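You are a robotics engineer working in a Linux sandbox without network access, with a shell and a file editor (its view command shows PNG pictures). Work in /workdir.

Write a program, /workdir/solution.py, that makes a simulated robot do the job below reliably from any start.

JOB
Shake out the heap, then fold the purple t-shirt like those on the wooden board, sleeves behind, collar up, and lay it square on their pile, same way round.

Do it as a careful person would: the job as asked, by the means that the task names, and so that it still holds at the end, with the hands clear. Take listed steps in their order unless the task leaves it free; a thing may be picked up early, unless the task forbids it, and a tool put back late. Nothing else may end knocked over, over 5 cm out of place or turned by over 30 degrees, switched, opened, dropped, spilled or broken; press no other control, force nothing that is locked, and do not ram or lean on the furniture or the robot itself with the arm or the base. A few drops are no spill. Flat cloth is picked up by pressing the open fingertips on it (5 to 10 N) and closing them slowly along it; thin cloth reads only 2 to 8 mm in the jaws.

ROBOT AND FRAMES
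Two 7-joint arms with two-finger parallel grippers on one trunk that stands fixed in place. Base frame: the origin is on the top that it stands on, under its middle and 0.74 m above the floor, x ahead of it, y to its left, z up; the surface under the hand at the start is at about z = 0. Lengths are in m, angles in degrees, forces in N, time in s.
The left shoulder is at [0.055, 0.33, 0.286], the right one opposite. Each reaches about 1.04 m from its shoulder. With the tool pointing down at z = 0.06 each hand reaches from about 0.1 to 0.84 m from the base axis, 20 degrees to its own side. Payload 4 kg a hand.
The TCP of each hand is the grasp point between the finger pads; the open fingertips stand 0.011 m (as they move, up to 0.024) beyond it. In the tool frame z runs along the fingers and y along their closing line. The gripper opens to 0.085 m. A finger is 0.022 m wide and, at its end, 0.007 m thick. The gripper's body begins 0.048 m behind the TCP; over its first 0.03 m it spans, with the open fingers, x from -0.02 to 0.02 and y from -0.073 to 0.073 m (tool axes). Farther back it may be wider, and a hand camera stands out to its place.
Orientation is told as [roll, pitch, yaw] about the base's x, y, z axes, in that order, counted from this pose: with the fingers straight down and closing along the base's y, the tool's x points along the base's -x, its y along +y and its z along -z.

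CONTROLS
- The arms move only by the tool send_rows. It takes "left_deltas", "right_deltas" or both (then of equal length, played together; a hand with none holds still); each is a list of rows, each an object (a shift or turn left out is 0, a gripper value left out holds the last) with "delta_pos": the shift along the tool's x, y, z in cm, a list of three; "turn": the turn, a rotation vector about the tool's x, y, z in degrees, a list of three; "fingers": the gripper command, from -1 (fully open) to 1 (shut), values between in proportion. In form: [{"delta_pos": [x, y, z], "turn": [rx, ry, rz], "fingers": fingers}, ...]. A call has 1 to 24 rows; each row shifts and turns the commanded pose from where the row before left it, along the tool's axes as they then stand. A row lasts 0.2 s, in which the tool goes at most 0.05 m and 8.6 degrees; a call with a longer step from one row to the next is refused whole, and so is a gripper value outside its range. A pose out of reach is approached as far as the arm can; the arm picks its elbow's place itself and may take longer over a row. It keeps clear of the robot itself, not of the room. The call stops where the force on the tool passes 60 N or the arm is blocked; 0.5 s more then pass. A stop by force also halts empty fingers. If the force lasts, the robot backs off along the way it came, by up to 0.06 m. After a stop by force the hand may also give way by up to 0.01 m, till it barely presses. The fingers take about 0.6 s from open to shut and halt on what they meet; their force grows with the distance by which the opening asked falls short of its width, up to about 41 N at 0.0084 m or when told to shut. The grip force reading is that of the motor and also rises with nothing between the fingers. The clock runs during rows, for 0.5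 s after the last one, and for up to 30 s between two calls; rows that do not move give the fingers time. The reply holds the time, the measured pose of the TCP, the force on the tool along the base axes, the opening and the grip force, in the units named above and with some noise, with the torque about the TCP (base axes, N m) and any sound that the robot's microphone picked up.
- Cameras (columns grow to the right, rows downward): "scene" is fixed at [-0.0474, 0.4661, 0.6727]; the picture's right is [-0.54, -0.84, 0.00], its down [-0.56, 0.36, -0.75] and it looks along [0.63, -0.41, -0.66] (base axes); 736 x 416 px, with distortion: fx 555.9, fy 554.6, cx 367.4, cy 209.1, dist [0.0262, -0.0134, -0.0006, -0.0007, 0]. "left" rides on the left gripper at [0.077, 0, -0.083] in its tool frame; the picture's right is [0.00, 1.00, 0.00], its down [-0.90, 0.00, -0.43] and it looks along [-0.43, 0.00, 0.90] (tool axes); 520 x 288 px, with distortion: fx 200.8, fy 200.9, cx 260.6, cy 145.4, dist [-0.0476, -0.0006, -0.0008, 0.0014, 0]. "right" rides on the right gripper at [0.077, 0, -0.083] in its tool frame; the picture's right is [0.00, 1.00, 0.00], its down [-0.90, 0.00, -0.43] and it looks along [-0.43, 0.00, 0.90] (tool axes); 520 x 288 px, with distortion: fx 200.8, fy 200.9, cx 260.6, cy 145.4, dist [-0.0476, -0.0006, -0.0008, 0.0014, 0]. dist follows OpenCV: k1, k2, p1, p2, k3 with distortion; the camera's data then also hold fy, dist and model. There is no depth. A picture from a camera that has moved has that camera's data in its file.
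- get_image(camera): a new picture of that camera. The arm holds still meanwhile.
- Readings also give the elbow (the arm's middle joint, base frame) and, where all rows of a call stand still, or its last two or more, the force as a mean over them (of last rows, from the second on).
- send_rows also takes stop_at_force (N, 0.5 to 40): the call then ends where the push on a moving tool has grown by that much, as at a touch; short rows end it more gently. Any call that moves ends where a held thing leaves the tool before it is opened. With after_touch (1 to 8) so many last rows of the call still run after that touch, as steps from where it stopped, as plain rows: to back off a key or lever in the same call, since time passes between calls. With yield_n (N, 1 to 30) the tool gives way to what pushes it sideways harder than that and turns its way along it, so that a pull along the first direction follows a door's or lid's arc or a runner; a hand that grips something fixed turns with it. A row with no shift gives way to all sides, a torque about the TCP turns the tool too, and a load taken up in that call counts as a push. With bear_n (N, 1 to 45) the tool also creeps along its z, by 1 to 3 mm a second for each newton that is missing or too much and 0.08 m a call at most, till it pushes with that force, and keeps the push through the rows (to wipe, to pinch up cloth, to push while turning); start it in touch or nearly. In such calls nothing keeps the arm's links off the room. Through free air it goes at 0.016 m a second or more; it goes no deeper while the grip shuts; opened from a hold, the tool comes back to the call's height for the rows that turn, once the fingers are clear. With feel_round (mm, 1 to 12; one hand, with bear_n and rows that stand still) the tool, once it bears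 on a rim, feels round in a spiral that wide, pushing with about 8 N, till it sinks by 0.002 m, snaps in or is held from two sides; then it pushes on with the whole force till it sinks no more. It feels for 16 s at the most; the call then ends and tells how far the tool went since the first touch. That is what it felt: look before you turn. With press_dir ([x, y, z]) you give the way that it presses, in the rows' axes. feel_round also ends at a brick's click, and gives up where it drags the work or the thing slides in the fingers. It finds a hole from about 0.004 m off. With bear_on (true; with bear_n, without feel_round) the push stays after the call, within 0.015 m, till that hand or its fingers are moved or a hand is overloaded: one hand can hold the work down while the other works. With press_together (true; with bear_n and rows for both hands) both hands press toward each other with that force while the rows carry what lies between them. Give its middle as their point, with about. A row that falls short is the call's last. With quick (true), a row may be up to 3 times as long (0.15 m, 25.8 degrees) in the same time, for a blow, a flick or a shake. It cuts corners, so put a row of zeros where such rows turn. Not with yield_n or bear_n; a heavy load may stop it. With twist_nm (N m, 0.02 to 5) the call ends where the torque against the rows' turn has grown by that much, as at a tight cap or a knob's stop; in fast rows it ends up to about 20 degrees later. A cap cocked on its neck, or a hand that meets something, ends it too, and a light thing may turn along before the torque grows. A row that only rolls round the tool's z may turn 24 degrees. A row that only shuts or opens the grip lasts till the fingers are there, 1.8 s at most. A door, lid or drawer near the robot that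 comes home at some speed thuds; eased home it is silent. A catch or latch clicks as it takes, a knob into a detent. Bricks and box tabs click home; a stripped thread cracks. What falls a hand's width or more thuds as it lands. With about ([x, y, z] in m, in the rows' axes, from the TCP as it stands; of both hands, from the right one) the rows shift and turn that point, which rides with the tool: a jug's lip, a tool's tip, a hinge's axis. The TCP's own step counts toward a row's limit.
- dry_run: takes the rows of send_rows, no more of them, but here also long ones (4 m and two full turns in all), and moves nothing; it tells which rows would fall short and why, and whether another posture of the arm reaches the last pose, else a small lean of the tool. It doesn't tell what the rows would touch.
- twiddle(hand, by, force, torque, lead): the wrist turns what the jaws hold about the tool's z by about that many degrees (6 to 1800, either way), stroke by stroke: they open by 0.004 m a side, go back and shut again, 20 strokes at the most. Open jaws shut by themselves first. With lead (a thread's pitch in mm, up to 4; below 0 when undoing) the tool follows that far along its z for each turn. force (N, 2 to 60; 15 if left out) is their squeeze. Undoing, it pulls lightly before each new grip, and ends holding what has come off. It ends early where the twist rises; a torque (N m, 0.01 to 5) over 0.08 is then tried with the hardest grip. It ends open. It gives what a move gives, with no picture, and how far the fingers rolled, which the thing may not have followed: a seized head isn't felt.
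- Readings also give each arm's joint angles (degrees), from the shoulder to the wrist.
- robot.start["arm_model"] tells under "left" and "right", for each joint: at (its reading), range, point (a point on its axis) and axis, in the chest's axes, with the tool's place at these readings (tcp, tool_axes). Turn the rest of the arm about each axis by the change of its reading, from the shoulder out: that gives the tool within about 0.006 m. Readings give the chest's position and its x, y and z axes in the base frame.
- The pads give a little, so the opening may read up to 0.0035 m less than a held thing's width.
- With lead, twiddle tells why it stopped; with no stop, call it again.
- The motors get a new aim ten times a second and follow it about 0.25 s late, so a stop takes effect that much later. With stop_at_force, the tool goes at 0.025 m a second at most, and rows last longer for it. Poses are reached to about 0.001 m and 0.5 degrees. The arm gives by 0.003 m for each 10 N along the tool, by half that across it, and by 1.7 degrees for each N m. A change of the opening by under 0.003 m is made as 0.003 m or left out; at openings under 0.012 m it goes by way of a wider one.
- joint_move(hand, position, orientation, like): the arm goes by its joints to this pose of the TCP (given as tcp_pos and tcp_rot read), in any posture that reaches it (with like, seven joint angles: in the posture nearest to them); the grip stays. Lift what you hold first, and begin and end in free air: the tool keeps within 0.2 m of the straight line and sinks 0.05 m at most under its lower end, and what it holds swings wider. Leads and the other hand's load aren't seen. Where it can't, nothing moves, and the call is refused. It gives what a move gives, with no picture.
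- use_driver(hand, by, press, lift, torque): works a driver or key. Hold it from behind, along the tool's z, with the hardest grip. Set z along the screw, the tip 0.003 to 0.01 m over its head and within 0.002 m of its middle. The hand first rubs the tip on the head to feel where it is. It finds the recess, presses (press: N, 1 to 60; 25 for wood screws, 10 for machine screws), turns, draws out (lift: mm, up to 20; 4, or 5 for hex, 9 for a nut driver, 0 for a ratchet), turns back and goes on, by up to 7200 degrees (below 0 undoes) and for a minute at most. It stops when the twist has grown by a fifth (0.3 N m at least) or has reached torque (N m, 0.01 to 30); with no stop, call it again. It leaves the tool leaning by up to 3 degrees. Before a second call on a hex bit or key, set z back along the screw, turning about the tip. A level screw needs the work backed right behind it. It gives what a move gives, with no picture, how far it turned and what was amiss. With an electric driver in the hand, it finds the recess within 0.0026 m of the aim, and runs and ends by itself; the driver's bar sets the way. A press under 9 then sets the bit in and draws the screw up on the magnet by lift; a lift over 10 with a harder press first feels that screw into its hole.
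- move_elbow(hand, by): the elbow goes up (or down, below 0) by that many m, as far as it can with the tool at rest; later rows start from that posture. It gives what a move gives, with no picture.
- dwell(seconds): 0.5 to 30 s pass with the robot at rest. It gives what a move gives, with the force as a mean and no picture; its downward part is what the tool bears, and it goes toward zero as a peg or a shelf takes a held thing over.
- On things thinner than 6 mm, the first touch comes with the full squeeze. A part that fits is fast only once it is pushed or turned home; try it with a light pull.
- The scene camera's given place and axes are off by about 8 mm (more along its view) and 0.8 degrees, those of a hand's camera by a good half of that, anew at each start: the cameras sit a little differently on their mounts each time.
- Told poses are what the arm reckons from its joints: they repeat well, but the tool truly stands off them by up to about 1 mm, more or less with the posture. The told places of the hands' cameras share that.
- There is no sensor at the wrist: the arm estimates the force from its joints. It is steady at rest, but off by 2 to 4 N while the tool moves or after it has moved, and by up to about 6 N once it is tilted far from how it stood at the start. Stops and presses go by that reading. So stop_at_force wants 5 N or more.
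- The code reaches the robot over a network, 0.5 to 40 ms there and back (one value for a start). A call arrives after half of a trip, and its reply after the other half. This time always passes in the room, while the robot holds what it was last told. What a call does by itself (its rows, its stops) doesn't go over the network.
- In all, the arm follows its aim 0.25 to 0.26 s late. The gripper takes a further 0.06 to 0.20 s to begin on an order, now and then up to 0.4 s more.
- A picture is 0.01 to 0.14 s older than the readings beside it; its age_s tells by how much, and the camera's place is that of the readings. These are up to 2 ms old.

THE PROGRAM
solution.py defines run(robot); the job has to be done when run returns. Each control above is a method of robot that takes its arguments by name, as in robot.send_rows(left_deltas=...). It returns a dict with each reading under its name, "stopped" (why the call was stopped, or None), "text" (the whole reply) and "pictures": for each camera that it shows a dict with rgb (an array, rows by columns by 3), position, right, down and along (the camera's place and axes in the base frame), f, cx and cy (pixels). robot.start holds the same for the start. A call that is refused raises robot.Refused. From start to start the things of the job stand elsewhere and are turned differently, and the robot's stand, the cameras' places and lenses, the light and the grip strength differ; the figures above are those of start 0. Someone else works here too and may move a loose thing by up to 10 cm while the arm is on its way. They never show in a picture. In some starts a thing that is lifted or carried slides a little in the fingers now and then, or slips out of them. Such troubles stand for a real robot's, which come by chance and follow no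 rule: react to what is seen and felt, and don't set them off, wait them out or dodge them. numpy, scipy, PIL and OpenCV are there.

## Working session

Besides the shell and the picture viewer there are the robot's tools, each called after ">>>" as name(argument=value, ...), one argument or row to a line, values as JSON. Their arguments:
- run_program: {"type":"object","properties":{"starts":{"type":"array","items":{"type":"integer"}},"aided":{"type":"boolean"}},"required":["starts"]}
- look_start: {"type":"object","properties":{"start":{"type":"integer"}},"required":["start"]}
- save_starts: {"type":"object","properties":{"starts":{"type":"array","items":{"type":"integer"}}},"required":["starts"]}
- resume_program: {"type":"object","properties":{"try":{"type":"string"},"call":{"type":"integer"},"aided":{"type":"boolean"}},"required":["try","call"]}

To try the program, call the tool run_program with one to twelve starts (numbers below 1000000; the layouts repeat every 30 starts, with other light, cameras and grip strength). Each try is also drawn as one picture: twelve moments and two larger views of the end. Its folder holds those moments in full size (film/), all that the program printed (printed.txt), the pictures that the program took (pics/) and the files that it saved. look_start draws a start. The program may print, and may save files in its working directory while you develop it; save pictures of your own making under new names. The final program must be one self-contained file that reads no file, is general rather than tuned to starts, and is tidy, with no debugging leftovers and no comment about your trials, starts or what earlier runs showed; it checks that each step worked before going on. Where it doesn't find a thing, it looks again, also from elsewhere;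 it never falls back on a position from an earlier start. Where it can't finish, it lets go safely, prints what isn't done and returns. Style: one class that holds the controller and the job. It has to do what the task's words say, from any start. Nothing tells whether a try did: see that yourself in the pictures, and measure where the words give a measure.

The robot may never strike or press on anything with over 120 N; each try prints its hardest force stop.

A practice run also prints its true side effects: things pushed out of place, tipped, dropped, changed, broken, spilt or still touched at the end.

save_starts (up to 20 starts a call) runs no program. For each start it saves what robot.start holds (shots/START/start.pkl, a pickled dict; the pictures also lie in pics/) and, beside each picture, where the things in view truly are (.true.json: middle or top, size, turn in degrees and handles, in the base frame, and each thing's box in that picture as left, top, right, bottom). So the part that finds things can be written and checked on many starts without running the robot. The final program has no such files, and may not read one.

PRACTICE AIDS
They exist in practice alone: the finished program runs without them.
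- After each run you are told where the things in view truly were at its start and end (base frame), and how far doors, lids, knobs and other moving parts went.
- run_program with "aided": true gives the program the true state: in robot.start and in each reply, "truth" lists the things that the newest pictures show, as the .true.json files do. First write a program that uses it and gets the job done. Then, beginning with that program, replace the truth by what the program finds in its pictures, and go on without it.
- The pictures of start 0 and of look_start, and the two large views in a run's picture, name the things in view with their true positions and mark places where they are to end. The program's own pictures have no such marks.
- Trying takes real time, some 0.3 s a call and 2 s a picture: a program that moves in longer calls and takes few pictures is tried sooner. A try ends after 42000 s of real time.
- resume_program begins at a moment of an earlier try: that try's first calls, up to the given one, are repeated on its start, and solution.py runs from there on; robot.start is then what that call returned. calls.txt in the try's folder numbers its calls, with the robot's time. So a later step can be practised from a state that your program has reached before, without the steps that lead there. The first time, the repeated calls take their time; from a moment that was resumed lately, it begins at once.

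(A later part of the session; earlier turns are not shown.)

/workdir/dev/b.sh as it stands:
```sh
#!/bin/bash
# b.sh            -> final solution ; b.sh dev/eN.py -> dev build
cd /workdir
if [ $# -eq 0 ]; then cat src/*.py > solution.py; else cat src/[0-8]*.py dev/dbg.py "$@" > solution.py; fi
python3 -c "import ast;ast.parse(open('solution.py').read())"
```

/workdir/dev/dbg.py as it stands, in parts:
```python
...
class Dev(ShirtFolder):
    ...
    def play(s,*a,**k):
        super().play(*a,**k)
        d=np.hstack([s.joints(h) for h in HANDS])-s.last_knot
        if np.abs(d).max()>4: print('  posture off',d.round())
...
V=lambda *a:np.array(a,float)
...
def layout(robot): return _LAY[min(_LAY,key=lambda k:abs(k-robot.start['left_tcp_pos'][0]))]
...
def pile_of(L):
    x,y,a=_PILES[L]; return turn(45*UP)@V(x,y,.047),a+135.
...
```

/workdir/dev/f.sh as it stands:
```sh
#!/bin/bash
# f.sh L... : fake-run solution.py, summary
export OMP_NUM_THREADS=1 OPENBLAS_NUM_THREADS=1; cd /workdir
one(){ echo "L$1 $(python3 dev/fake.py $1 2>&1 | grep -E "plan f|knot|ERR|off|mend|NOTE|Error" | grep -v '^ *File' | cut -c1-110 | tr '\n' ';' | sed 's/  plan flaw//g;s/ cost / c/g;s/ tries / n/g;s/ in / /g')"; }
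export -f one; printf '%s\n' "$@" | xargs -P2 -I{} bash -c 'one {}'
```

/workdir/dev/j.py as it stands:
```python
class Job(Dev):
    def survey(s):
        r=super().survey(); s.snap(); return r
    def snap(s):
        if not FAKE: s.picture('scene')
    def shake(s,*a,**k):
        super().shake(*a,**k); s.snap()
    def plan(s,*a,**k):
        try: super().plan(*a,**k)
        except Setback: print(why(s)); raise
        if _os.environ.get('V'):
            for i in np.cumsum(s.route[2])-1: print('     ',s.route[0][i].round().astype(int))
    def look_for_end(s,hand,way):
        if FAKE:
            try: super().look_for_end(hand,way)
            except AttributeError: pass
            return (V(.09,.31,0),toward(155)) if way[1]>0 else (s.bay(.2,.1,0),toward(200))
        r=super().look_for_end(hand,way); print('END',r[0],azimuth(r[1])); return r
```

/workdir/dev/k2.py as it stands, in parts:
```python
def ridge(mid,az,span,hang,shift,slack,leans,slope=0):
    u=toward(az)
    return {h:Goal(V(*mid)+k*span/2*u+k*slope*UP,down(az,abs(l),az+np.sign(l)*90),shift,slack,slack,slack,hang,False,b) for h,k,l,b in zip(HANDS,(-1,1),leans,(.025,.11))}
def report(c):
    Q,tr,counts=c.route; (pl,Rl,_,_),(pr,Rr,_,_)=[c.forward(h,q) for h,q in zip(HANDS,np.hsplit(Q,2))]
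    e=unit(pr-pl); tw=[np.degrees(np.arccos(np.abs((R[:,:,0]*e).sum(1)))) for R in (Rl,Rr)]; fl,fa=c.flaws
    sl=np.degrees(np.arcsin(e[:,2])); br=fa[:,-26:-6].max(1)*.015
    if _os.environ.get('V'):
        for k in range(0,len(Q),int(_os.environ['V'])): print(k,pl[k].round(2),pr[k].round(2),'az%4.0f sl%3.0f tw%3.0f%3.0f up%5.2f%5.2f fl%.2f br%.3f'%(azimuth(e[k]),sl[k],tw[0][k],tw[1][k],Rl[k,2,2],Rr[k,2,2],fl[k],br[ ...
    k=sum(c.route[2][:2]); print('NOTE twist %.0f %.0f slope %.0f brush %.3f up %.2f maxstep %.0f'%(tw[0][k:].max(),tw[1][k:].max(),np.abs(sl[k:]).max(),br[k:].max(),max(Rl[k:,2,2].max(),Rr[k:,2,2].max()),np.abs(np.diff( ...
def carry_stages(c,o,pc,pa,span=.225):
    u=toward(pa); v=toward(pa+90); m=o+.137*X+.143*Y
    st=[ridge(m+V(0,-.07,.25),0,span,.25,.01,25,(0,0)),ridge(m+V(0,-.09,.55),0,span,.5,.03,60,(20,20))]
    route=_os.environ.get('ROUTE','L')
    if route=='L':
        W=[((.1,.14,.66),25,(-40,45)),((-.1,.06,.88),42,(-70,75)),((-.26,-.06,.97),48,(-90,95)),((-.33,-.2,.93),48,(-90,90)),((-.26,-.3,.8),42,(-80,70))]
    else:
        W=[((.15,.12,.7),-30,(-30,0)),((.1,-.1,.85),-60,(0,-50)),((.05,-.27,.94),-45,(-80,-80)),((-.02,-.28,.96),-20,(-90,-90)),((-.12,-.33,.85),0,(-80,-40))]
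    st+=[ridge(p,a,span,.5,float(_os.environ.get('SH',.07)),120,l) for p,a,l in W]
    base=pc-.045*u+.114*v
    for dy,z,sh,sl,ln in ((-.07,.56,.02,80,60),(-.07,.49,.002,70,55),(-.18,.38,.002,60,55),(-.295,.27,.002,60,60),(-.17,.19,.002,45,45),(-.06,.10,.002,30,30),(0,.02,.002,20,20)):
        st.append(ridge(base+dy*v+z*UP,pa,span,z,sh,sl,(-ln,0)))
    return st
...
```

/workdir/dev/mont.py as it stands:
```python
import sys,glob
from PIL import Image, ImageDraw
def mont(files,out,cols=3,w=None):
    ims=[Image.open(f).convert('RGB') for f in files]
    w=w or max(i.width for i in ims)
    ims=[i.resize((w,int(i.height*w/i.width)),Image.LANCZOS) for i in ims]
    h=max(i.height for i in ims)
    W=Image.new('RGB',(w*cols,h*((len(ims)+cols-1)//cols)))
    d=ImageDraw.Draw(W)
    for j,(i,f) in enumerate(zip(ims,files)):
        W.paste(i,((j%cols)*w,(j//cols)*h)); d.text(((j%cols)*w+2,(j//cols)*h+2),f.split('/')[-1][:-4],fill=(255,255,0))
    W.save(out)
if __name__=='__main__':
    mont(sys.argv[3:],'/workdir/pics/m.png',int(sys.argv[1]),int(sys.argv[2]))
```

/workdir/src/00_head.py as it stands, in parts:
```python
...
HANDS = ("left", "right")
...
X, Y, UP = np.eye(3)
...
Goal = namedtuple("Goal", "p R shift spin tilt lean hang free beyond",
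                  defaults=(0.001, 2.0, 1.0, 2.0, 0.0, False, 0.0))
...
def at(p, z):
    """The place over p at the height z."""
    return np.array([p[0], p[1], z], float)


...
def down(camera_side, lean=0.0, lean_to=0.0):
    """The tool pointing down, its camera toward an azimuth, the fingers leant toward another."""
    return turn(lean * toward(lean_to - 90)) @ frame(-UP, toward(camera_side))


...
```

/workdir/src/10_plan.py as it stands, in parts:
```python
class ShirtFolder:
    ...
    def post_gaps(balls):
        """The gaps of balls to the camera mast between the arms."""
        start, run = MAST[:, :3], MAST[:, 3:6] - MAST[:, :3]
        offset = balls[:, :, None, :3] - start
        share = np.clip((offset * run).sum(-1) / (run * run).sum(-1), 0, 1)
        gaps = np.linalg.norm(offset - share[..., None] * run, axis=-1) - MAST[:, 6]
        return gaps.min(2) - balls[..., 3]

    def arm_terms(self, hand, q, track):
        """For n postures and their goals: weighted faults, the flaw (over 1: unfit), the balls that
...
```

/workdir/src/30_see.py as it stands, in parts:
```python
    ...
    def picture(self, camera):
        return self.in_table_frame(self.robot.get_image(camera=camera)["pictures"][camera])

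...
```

```bash
cd /workdir && python3 - <<'E'
f='dev/k2.py'; s=open(f).read()
s=s.replace("W=[((.1,.14,.66),25,(-40,45)),((-.1,.06,.88),42,(-70,75)),((-.26,-.06,.97),48,(-90,95)),((-.33,-.2,.93),48,(-90,90)),((-.26,-.3,.8),42,(-80,70))]",
"W=[((.1,.14,.66),30,(-45,60),.05),((-.1,.07,.86),45,(-75,85),.04),((-.21,-.01,.96),53,(-95,95),.03),((-.29,-.09,.98),50,(-100,100),.02),((-.36,-.17,.94),46,(-100,100),.02),((-.35,-.26,.85),42,(-95,95),.03),((-.24,-.3,.75),35,(-75,75),.05)]")
s=s.replace("ridge(p,a,span,.5,float(_os.environ.get('SH',.07)),120,l) for p,a,l in W","ridge(p,a,span,.5,sh,120,l) for p,a,l,sh in W")
s=s.replace("    report(c)\n","    report(c); dense(c)\n")
s=s.replace("def carry_stages","""def dense(c):
    Q,tr,_=c.route; D=np.linspace(Q[:-1],Q[1:],6,axis=1)[:,1:].reshape(-1,14); t={k:np.repeat(v[1:],5,0) for k,v in tr[1].items()}
    b=c.arm_terms('right',D[:,7:],t)[2]; g=c.post_gaps(b[:,4:]); k=np.unravel_index(g.argmin(),g.shape)
    print('NOTE mastgap %.3f at %.1f ball %d'%(g.min(),k[0]/5,k[1]))
def carry_stages""")
open(f,'w').write(s)
E
dev/b.sh dev/j.py dev/k2.py;  dev/f.sh 0 1 2 3 5 8 9 10 6 7;  V=2 python3 dev/fake.py 3 | tail -32;
```

```text
L1  0.60 c13 n1 0.3s; 0.60 c395 n1 1.8s;NOTE twist 33 24 slope 3 brush 0.021 up 0.21 maxstep 13 knot 83/84 Lnat0:-1.2 Rnat0:-1.2 Lnat1:-1.1 RR3:1.1;NOTE mastgap 0.015 at 49.2 ball 15;
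L0  0.60 c20 n1 0.3s; 0.60 c437 n1 1.8s;NOTE twist 33 30 slope 3 brush 0.026 up 0.20 maxstep 16 knot 67/84 Rlim5:2.8 Rtwz0:-1.9 Rtwy0:1.6 Lnat1:-1.3;NOTE mastgap 0.016 at 49.2 ball 15;
L3  0.60 c21 n1 0.3s; 0.60 c493 n2 2.9s;NOTE twist 33 44 slope 4 brush 0.018 up 0.21 maxstep 17 knot 48/85 Ltwz0:-1.4 Lup0:1.2 Rp2:-1.0 Lp2:-0.9;NOTE mastgap 0.026 at 45.4 ball 13;
L2  0.60 c10 n1 0.2s; 0.60 c486 n3 4.3s;NOTE twist 32 44 slope 3 brush 0.018 up 0.21 maxstep 16 knot 48/85 Ltwz0:-1.4 Lup0:1.1 Rp2:-1.0 Lp2:-0.9;NOTE mastgap 0.025 at 46.4 ball 13;
L5  0.60 c13 n1 0.2s; 0.70 c624 n2 3.0s;NOTE twist 32 39 slope 2 brush 0.021 up 0.22 maxstep 15 knot 65/85 span0:3.4 Rlim5:2.5 Rp0:-2.5 Rtwz0:-1.9;NOTE mastgap 0.025 at 48.2 ball 13;
L8  0.60 c17 n1 0.2s; 0.60 c472 n3 4.4s;NOTE twist 32 42 slope 3 brush 0.028 up 0.21 maxstep 13 knot 63/83 Rlim5:2.9 Rtwz0:-2.4 Rtwy0:1.5 span0:1.4;NOTE mastgap 0.016 at 47.2 ball 15;
L9  0.60 c10 n1 0.2s; 0.60 c517 n2 2.8s;NOTE twist 33 54 slope 2 brush 0.016 up 0.21 maxstep 20 knot 62/84 Rlim5:1.4 Ltwz0:1.2 Lnat1:-1.2 Rp0:-1.1;NOTE mastgap 0.023 at 46.4 ball 13;
L6  0.60 c14 n1 0.2s; 0.60 c444 n1 1.9s;NOTE twist 33 23 slope 3 brush 0.021 up 0.21 maxstep 14 knot 83/84 Lnat0:-1.4 Rnat0:-1.1 Rpost12:1.1 RR3:1.1;NOTE mastgap 0.014 at 49.2 ball 15;
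L10  0.60 c12 n1 0.2s; 0.60 c555 n3 4.4s;NOTE twist 31 45 slope 3 brush 0.023 up 0.21 maxstep 14 knot 66/85 Rlim5:3.6 Rtwz0:-2.0 Rtwy0:1.9 Lnat1:-1.5;NOTE mastgap 0.015 at 48.2 ball 15;
L7  0.60 c19 n1 0.3s; 0.60 c522 n1 1.7s;NOTE twist 30 29 slope 3 brush 0.019 up 0.24 maxstep 17 knot 46/85 Rsing0:2.4 Rp0:1.6 Lp0:1.1 Lup0:1.1;NOTE mastgap 0.022 at 47.4 ball 13;
26 [0.11 0.17 0.53] [0.33 0.2  0.54] az   9 sl  2 tw 12  7 up-0.94-0.75 fl0.18 br0.000 [65, -9, 8, 72, -7, 100, -20, 27, -13, 6, 85, -24, 74, 121]
28 [0.07 0.13 0.58] [0.27 0.2  0.59] az  21 sl  2 tw  9  9 up-0.86-0.60 fl0.15 br0.000 [64, -14, 10, 71, -20, 101, -31, 30, -19, 5, 90, -30, 66, 126]
30 [0.02 0.09 0.63] [0.21 0.2  0.64] az  30 sl  2 tw  7 12 up-0.76-0.55 fl0.10 br0.000 [63, -20, 7, 71, -28, 99, -45, 30, -21, -3, 85, -28, 66, 121]
32 [-0.02  0.06  0.69] [0.16 0.19 0.69] az  36 sl  1 tw  8 15 up-0.64-0.55 fl0.10 br0.000 [59, -25, 1, 68, -33, 96, -58, 30, -18, -10, 71, -26, 74, 114]
34 [-0.07  0.03  0.75] [0.1  0.18 0.75] az  41 sl  0 tw  9 15 up-0.50-0.49 fl0.09 br0.000 [56, -30, -3, 63, -36, 93, -67, 30, -16, -16, 61, -25, 76, 107]
36 [-0.13  0.01  0.8 ] [0.04 0.17 0.8 ] az  45 sl -0 tw 11 15 up-0.35-0.38 fl0.06 br0.000 [53, -34, -6, 58, -40, 90, -76, 29, -14, -26, 53, -23, 73, 100]
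38 [-0.18 -0.02  0.86] [-0.02  0.16  0.86] az  48 sl -1 tw 13 16 up-0.17-0.26 fl0.06 br0.000 [48, -38, -9, 52, -43, 85, -83, 24, -11, -40, 46, -18, 68, 93]
40 [-0.22 -0.05  0.92] [-0.07  0.13  0.92] az  51 sl -1 tw 15 14 up-0.01-0.12 fl0.11 br0.000 [42, -38, -13, 45, -46, 79, -90, 20, -10, -52, 40, -16, 63, 85]
42 [-0.27 -0.09  0.97] [-0.12  0.07  0.97] az  47 sl -0 tw 18 14 up 0.13 0.06 fl0.26 br0.005 [39, -36, -18, 38, -51, 72, -93, 12, -17, -58, 38, -16, 56, 74]
44 [-0.33 -0.14  0.98] [-0.18  0.03  0.99] az  47 sl  2 tw 26 11 up 0.19 0.16 fl0.21 br0.012 [36, -37, -25, 36, -55, 66, -94, 4, -23, -63, 36, -16, 51, 73]
46 [-0.39 -0.2   0.96] [-0.25 -0.03  0.97] az  50 sl  2 tw 32 11 up 0.21 0.19 fl0.11 br0.018 [30, -41, -31, 36, -59, 61, -97, 1, -30, -66, 34, -17, 50, 70]
48 [-0.44 -0.25  0.92] [-0.28 -0.08  0.92] az  47 sl -0 tw 31  8 up 0.19 0.15 fl0.28 br0.010 [27, -47, -33, 36, -61, 60, -103, 4, -36, -64, 37, -17, 53, 64]
50 [-0.44 -0.31  0.87] [-0.29 -0.13  0.86] az  49 sl -0 tw 30 14 up 0.15 0.10 fl0.20 br0.016 [21, -52, -36, 37, -61, 60, -108, 7, -43, -61, 37, -14, 61, 57]
52 [-0.41 -0.34  0.82] [-0.23 -0.21  0.82] az  37 sl -0 tw 15 10 up 0.07 0.07 fl0.10 br0.004 [17, -54, -38, 38, -62, 62, -111, 16, -50, -54, 38, -9, 75, 53]
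54 [-0.36 -0.36  0.78] [-0.18 -0.22  0.77] az  38 sl -0 tw 14 15 up-0.08-0.10 fl0.03 br0.000 [13, -52, -43, 38, -62, 67, -108, 21, -49, -53, 38, -9, 86, 53]
56 [-0.31 -0.39  0.74] [-0.14 -0.26  0.74] az  36 sl -0 tw 15 11 up-0.24-0.26 fl0.09 br0.000 [7, -48, -51, 39, -66, 70, -100, 30, -47, -52, 39, -10, 96, 50]
58 [-0.26 -0.42  0.71] [-0.09 -0.33  0.7 ] az  27 sl -3 tw 13 30 up-0.36-0.53 fl0.15 br0.000 [-1, -43, -62, 41, -73, 71, -87, 52, -39, -45, 46, -23, 99, 29]
60 [-0.23 -0.43  0.67] [-0.04 -0.42  0.66] az   2 sl -3 tw  5 35 up-0.46-0.68 fl0.16 br0.000 [-9, -39, -72, 43, -79, 75, -73, 78, -24, -31, 65, -54, 100, -2]
62 [-0.22 -0.46  0.63] [-0.01 -0.49  0.62] az  -9 sl -0 tw 10  6 up-0.52-0.60 fl0.18 br0.000 [-16, -42, -77, 41, -81, 77, -65, 82, -15, -39, 76, -65, 101, -18]
64 [-0.2  -0.47  0.57] [ 0.02 -0.52  0.57] az -12 sl -0 tw 11  1 up-0.61-0.72 fl0.17 br0.000 [-22, -44, -82, 39, -83, 80, -59, 81, -18, -47, 78, -59, 101, -22]
66 [-0.2  -0.5   0.51] [ 0.02 -0.54  0.51] az -12 sl -0 tw  5  3 up-0.66-0.83 fl0.14 br0.000 [-26, -48, -87, 41, -88, 81, -56, 76, -23, -57, 80, -53, 97, -24]
68 [-0.21 -0.55  0.45] [ 0.01 -0.6   0.45] az -12 sl -0 tw  1  5 up-0.63-0.86 fl0.13 br0.000 [-29, -53, -93, 41, -94, 75, -51, 70, -30, -67, 83, -56, 91, -27]
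70 [-0.22 -0.6   0.4 ] [-0.   -0.65  0.4 ] az -12 sl -0 tw  2  5 up-0.58-0.88 fl0.13 br0.000 [-31, -60, -96, 39, -100, 66, -48, 63, -37, -77, 82, -61, 87, -29]
72 [-0.23 -0.66  0.34] [-0.02 -0.71  0.34] az -12 sl -0 tw  3  3 up-0.50-0.88 fl0.13 br0.000 [-31, -67, -98, 38, -106, 54, -45, 56, -43, -86, 81, -68, 85, -29]
74 [-0.23 -0.66  0.3 ] [-0.02 -0.7   0.3 ] az -12 sl -0 tw  3  3 up-0.55-0.91 fl0.12 br0.000 [-30, -69, -99, 39, -105, 55, -44, 54, -46, -89, 82, -68, 84, -28]
76 [-0.22 -0.6   0.26] [-0.   -0.64  0.26] az -12 sl -0 tw  3  3 up-0.71-0.96 fl0.09 br0.000 [-28, -68, -97, 45, -99, 66, -44, 56, -48, -87, 88, -61, 85, -24]
78 [-0.21 -0.54  0.21] [ 0.01 -0.59  0.21] az -12 sl -0 tw  2  3 up-0.80-0.99 fl0.06 br0.000 [-25, -68, -96, 54, -94, 72, -41, 57, -50, -87, 95, -56, 84, -19]
80 [-0.2  -0.49  0.17] [ 0.02 -0.53  0.17] az -12 sl -0 tw  2  3 up-0.86-1.00 fl0.06 br0.000 [-21, -68, -95, 63, -91, 75, -36, 57, -52, -88, 103, -54, 82, -13]
82 [-0.19 -0.44  0.12] [ 0.03 -0.49  0.12] az -12 sl -0 tw  2  2 up-0.91-1.00 fl0.05 br0.000 [-19, -70, -95, 70, -89, 77, -32, 56, -55, -90, 110, -53, 77, -7]
84 [-0.18 -0.4   0.07] [ 0.04 -0.45  0.07] az -12 sl -0 tw  2  2 up-0.95-0.99 fl0.11 br0.000 [-18, -74, -96, 75, -88, 77, -29, 53, -60, -95, 115, -56, 73, -3]
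NOTE twist 33 44 slope 4 brush 0.018 up 0.21 maxstep 17 knot 48/85 Ltwz0:-1.4 Lup0:1.2 Rp2:-1.0 Lp2:-0.9
NOTE mastgap 0.026 at 45.4 ball 13
```

```bash
cd /workdir && cat > dev/e13.py <<'E'
def exp(robot):
    c=Job(robot); L=layout(robot); pc,pa=pile_of(L) if L in _PILES else (V(-.05,c.walls[1]-.96,.047),0); print('pile',pc,pa)
    o=V(.08,min(c.walls[1]-.295,.27),0); c.survey()
    spots={'left':o+.025*X+.143*Y,'right':o+.25*X+.143*Y}
    st=[{h:Goal(at(p,z),down(0),.001,5,1,30,0.,free) for h,p in spots.items()} for z,free in ((.24,True),(.2,False))]
    c.plan(st+carry_stages(c,o,pc+.03*UP,pa),HANDS); report(c); dense(c)
    c.play(2,openings=dict.fromkeys(HANDS,0.0))
    for n in (2,2,1,1,1,2,2):
        c.play(n,speed=.2,ease=.4)
    c.play(speed=.2,ease=.4); c.picture('right')
E
dev/b.sh dev/j.py dev/k2.py dev/e13.py;  dev/f.sh 0 3
```

```text
L3  0.60 c21 n1 0.3s; 0.60 c472 n1 1.5s;NOTE twist 33 42 slope 4 brush 0.018 up 0.21 maxstep 19 knot 38/80 Rsing0:1.4 Rp0:1.1 Rnat0:-0.8 Rpost12:0.8;NOTE mastgap 0.025 at 40.4 ball 13;  posture off [ 0.  0. -0. -0.  1. -0. -0.  4.  1.  1. -0.  4. -0. -2.];  posture off [ 0.  0. -0.  0.  1. -0. -0.  3.  2. -3. -0.  8. -0. -3.];  posture off [ 0.  0. -1.  0.  1. -0. -0.  1.  2. -5. -0.  8. -0. -3.];  posture off [ 0.  0. -1.  0.  1. -0. -0.  1.  2. -5. -0.  7. -0. -3.];  posture off [ 0.  0. -1.  0.  1. -0. -0.  1.  2. -5. -0.  6. -0. -2.];  posture off [ 0.  1. -2.  0.  2. -1.  0.  8.  3.  2.  0.  4. -4. -3.];  posture off [-0.  1. -2.  0.  2. -2.  0. -2.  8. -9.  0.  6. -8. -7.];
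L0  0.60 c20 n1 0.2s; 0.60 c443 n2 2.9s;NOTE twist 32 25 slope 3 brush 0.029 up 0.21 maxstep 12 knot 41/79 Rp0:1.3 Rsing0:1.1 Lnat1:-1.1 Lup0:1.0;NOTE mastgap 0.018 at 44.2 ball 15;  posture off [-0.  0.  0. -0. -0.  0.  0. -4. -0. -2. -0. -4.  1.  2.];  posture off [-0.  0.  0. -0. -0.  0. -0. -6. -1. -3. -0. -5.  1.  2.];  posture off [-0.  0.  0. -0. -0.  0. -0. -1. -1.  3. -0. -5.  0.  2.];  posture off [-0.  0.  0. -0. -0.  0. -0. -1. -1.  3. -0. -4.  0.  1.];
```

>>> run_program(
  starts=[0,1,3,5,8,9],
  aided=true,
)

```text
start 0: the program ran to its end; ended at 36 s after 15 calls; force stops 0; side effects: none; picture: runs/018_start0/film.png
truly, at the start (base frame, m): daisy t-shirt middle [0.36, 0.194, 0.044], its own corners (two of the hem, then the upper outer ends) [[0.3, 0.12, 0.004], [0.354, 0.215, 0.002], [0.396, 0.046, 0.012], [0.269, 0.186, 0.001]], the middle of its top edge [0.46, 0.251, 0.004], 12% lying open
truly, at the end (base frame, m): daisy t-shirt middle [0.36, 0.194, 0.044], its own corners (two of the hem, then the upper outer ends) [[0.3, 0.12, 0.004], [0.354, 0.215, 0.002], [0.396, 0.046, 0.012], [0.269, 0.186, 0.001]], the middle of its top edge [0.46, 0.251, 0.004], 12% lying open; folded pink top middle [-0.323, -0.239, 0.037], turned -115.0 degrees; folded cream top middle [-0.315, -0.236, 0.018], turned -117.0 degrees; pile board middle [-0.315, -0.238, 0.004], turned -116.0 degrees

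start 1: the program ran to its end; ended at 36 s after 15 calls; force stops 0; side effects: none; picture: runs/018_start1/film.png
truly, at the start (base frame, m): daisy t-shirt middle [0.413, 0.259, 0.044], its own corners (two of the hem, then the upper outer ends) [[0.363, 0.18, 0.004], [0.405, 0.279, 0.002], [0.467, 0.118, 0.012], [0.324, 0.241, 0.001]], the middle of its top edge [0.506, 0.328, 0.004], 12% lying open
truly, at the end (base frame, m): daisy t-shirt middle [0.413, 0.259, 0.044], its own corners (two of the hem, then the upper outer ends) [[0.363, 0.18, 0.004], [0.405, 0.279, 0.002], [0.467, 0.118, 0.012], [0.324, 0.241, 0.001]], the middle of its top edge [0.506, 0.328, 0.004], 12% lying open; folded pink top middle [-0.23, -0.138, 0.037], turned -120.0 degrees; folded cream top middle [-0.222, -0.135, 0.018], turned -123.0 degrees; pile board middle [-0.223, -0.138, 0.004], turned -121.0 degrees

start 3: the program ran to its end; ended at 33 s after 14 calls; force stops 0; side effects: none; picture: runs/018_start3/film.png
truly, at the start (base frame, m): daisy t-shirt middle [0.251, 0.071, 0.044], its own corners (two of the hem, then the upper outer ends) [[0.213, -0.015, 0.004], [0.239, 0.09, 0.002], [0.325, -0.061, 0.012], [0.165, 0.04, 0.001]], the middle of its top edge [0.332, 0.153, 0.004], 12% lying open
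truly, at the end (base frame, m): daisy t-shirt middle [0.251, 0.071, 0.044], its own corners (two of the hem, then the upper outer ends) [[0.213, -0.015, 0.004], [0.239, 0.09, 0.002], [0.325, -0.061, 0.012], [0.165, 0.04, 0.001]], the middle of its top edge [0.332, 0.153, 0.004], 12% lying open; folded pink top middle [-0.413, -0.376, 0.037], turned -136.0 degrees; folded cream top middle [-0.405, -0.376, 0.018], turned -138.0 degrees; pile board middle [-0.406, -0.378, 0.004], turned -137.0 degrees

start 5: the program ran to its end; ended at 36 s after 14 calls; force stops 0; side effects: none; picture: runs/018_start5/film.png
truly, at the start (base frame, m): daisy t-shirt middle [0.408, 0.201, 0.044], its own corners (two of the hem, then the upper outer ends) [[0.338, 0.138, 0.004], [0.405, 0.223, 0.002], [0.422, 0.05, 0.012], [0.317, 0.207, 0.001]], the middle of its top edge [0.516, 0.242, 0.004], 12% lying open
truly, at the end (base frame, m): daisy t-shirt middle [0.408, 0.201, 0.044], its own corners (two of the hem, then the upper outer ends) [[0.338, 0.138, 0.004], [0.405, 0.223, 0.002], [0.422, 0.05, 0.012], [0.317, 0.207, 0.001]], the middle of its top edge [0.516, 0.242, 0.004], 12% lying open; folded pink top middle [-0.264, -0.25, 0.037], turned -141.0 degrees; folded cream top middle [-0.256, -0.251, 0.018], turned -143.0 degrees; pile board middle [-0.257, -0.253, 0.004], turned -142.0 degrees

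start 8: the program ran to its end; ended at 35 s after 14 calls; force stops 0; side effects: none; picture: runs/018_start8/film.png
truly, at the start (base frame, m): daisy t-shirt middle [0.251, 0.144, 0.044], its own corners (two of the hem, then the upper outer ends) [[0.173, 0.09, 0.004], [0.251, 0.165, 0.002], [0.244, -0.008, 0.012], [0.162, 0.162, 0.001]], the middle of its top edge [0.363, 0.17, 0.004], 12% lying open
truly, at the end (base frame, m): daisy t-shirt middle [0.251, 0.144, 0.044], its own corners (two of the hem, then the upper outer ends) [[0.173, 0.09, 0.004], [0.251, 0.165, 0.002], [0.244, -0.008, 0.012], [0.162, 0.162, 0.001]], the middle of its top edge [0.363, 0.17, 0.004], 12% lying open; folded pink top middle [-0.381, -0.271, 0.037], turned -125.0 degrees; folded cream top middle [-0.372, -0.269, 0.018], turned -128.0 degrees; pile board middle [-0.373, -0.272, 0.004], turned -126.0 degrees

start 9: the program ran to its end; ended at 40 s after 14 calls; force stops 0; side effects: none; picture: runs/018_start9/film.png
truly, at the start (base frame, m): daisy t-shirt middle [0.271, 0.124, 0.044], its own corners (two of the hem, then the upper outer ends) [[0.215, 0.048, 0.004], [0.264, 0.145, 0.002], [0.314, -0.021, 0.012], [0.181, 0.112, 0.001]], the middle of its top edge [0.368, 0.186, 0.004], 12% lying open
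truly, at the end (base frame, m): daisy t-shirt middle [0.271, 0.124, 0.044], its own corners (two of the hem, then the upper outer ends) [[0.215, 0.048, 0.004], [0.264, 0.145, 0.002], [0.314, -0.021, 0.012], [0.181, 0.112, 0.001]], the middle of its top edge [0.368, 0.186, 0.004], 12% lying open; folded pink top middle [-0.398, -0.305, 0.037], turned -144.0 degrees; folded cream top middle [-0.389, -0.306, 0.018], turned -147.0 degrees; pile board middle [-0.391, -0.308, 0.004], turned -145.0 degrees
```

```bash
cd /workdir && for s in 0 1 3 5 8 9; do echo == $s; grep -E "NOTE|off|mend|reach|Setback|Error|plan" runs/018_start$s/log.txt | cut -c1-260; done; tail -12 runs/018_start3/log.txt | cut -c1-300
```

```text
== 0
  plan flaw 0.60 cost 20 tries 1 in 0.2s
  plan flaw 0.60 cost 451 tries 2 in 3.0s
NOTE twist 32 25 slope 3 brush 0.028 up 0.22 maxstep 12 knot 41/79 Rp0:1.3 Lnat1:-1.1 Rsing0:1.1 Lup0:1.1
NOTE mastgap 0.017 at 44.2 ball 15
== 1
  plan flaw 0.60 cost 13 tries 1 in 0.3s
  plan flaw 0.60 cost 436 tries 2 in 3.1s
NOTE twist 33 32 slope 3 brush 0.020 up 0.21 maxstep 17 knot 66/79 Rlim5:3.2 Rtwy0:1.7 Rtwz0:-1.7 Lnat1:-1.3
NOTE mastgap 0.014 at 44.2 ball 15
  ctrl off right [10.  6.  1.  0.  2. -8. -6.]
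  posture off [ 0.  1. -2.  0.  1. -2.  0. -1.  5. -6.  0.  4. -5. -5.]
== 3
  plan flaw 0.60 cost 21 tries 1 in 0.3s
  plan flaw 0.60 cost 486 tries 1 in 1.7s
NOTE twist 32 43 slope 4 brush 0.018 up 0.21 maxstep 20 knot 38/80 Rsing0:1.4 Rp0:1.1 Rnat0:-0.9 Lup0:0.8
NOTE mastgap 0.024 at 34.8 ball 16
== 5
  plan flaw 0.60 cost 13 tries 1 in 0.3s
  plan flaw 0.78 cost 617 tries 3 in 4.6s
NOTE twist 35 42 slope 2 brush 0.021 up 0.22 maxstep 15 knot 60/80 span0:3.6 Rp0:-2.7 Rlim5:2.4 Rtwz0:-2.2
NOTE mastgap 0.025 at 42.4 ball 13
  ctrl off right [-2.  0. -3. -0.  1.  1. -0.]
  ctrl off right [ 4.  0.  2.  0.  4. -1. -2.]
== 8
  plan flaw 0.60 cost 17 tries 1 in 0.3s
  plan flaw 0.73 cost 632 tries 2 in 3.2s
NOTE twist 29 28 slope 5 brush 0.026 up 0.26 maxstep 40 knot 53/78 Rp0:-2.6 Rnat0:-1.5 Rsing0:1.3 Rlim5:1.2
NOTE mastgap 0.020 at 41.6 ball 13
== 9
  plan flaw 0.60 cost 10 tries 1 in 0.3s
  plan flaw 0.60 cost 596 tries 4 in 5.7s
NOTE twist 32 63 slope 4 brush 0.014 up 0.22 maxstep 26 knot 56/79 Rlim5:2.5 Rp0:-1.5 Lnat1:-1.4 Rnat1:-1.3
NOTE mastgap 0.023 at 41.2 ball 17
  ctrl off right [ 4.  1.  3.  0.  1. -1. -0.]
NOTE twist 32 43 slope 4 brush 0.018 up 0.21 maxstep 20 knot 38/80 Rsing0:1.4 Rp0:1.1 Rnat0:-0.9 Lup0:0.8
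NOTE mastgap 0.024 at 34.8 ball 16
#5 t9.0 rt13 send l[0.103 0.28  0.223] q[53, 2, 9, 122, 0, 54, -1] Fz-0.1 w0.0 r[0.333 0.281 0.223] q[38, 29, 8, 85, -13, 70, 110] Fz-2.1 w0.0  
#6 t12.1 rt16 send l[0.104 0.177 0.555] q[62, -8, 4, 70, -6, 101, -21] Fz3.1 w0.0 r[0.327 0.19  0.559] q[37, -12, 15, 84, -23, 76, 120] Fz-2.9 w0.0  
#7 t15.7 rt19 send l[-0.192  0.01   0.867] q[47, -38, -5, 54, -49, 87, -80] Fz4.2 w0.0 r[-0.009  0.138  0.866] q[34, -12, -35, 49, -11, 64, 89] Fz-3.5 w0.0  
#8 t17.8 rt21 send l[-0.286 -0.074  0.971] q[36, -37, -15, 38, -57, 74, -93] Fz3.5 w0.0 r[-0.099  0.05   0.971] q[16, -16, -59, 39, -7, 54, 67] Fz-2.7 w0.0  
#9 t19.6 rt22 send l[-0.371 -0.151  0.974] q[31, -40, -24, 36, -63, 65, -95] Fz4.0 w0.0 r[-0.192 -0.022  0.98 ] q[2, -26, -69, 34, -8, 50, 65] Fz-4.2 w0.0  
#10 t21.6 rt24 send l[-0.444 -0.225  0.917] q[25, -48, -29, 36, -65, 62, -103] Fz3.1 w0.0 r[-0.267 -0.101  0.915] q[5, -35, -69, 37, -8, 52, 60] Fz-3.4 w0.0  
#11 t24.2 rt27 send l[-0.347 -0.354  0.757] q[10, -51, -43, 39, -68, 70, -104] Fz3.5 w0.0 r[-0.148 -0.255  0.756] q[26, -46, -58, 38, -4, 91, 50] Fz-2.9 w0.0  
#12 t28.0 rt31 send l[-0.193 -0.45   0.581] q[-23, -45, -79, 40, -88, 83, -58] Fz2.4 w0.0 r[ 0.027 -0.501  0.585] q[84, -14, -53, 74, -51, 100, -30] Fz0.3 w0.0  
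#13 t32.7 rt36 send l[-0.178 -0.392  0.119] q[-17, -74, -91, 75, -90, 82, -30] Fz1.0 w0.0 r[ 0.04  -0.449  0.12 ] q[54, -50, -97, 117, -50, 66, -5] Fz-0.9 w0.0  
#14 pic right own [[0.164, 0.137, 0.004], [0.109, 0.231, 0.002], [0.276, 0.182, 0.012], [0.091, 0.143, 0.001]] neck [0.133 0.341 0.004] open 0.12
```

```bash
cd /workdir
ls runs/013_start2/pics | grep png | tr '\n' ' '; python3 dev/mont.py 4 400 $(for s in 2 3 8 0; do ls runs/013_start$s/pics/*.png | grep -v 000_ | sed -n 1,8p; done | sed -n 1,32p)
```

```text
000_left.png 000_right.png 000_scene.png 002_left.png 003_right.png 004_scene.png 011_scene.png 015_left.png 022_scene.png 027_left.png 034_scene.png 039_left.png 040_right.png 041_scene.png 
```

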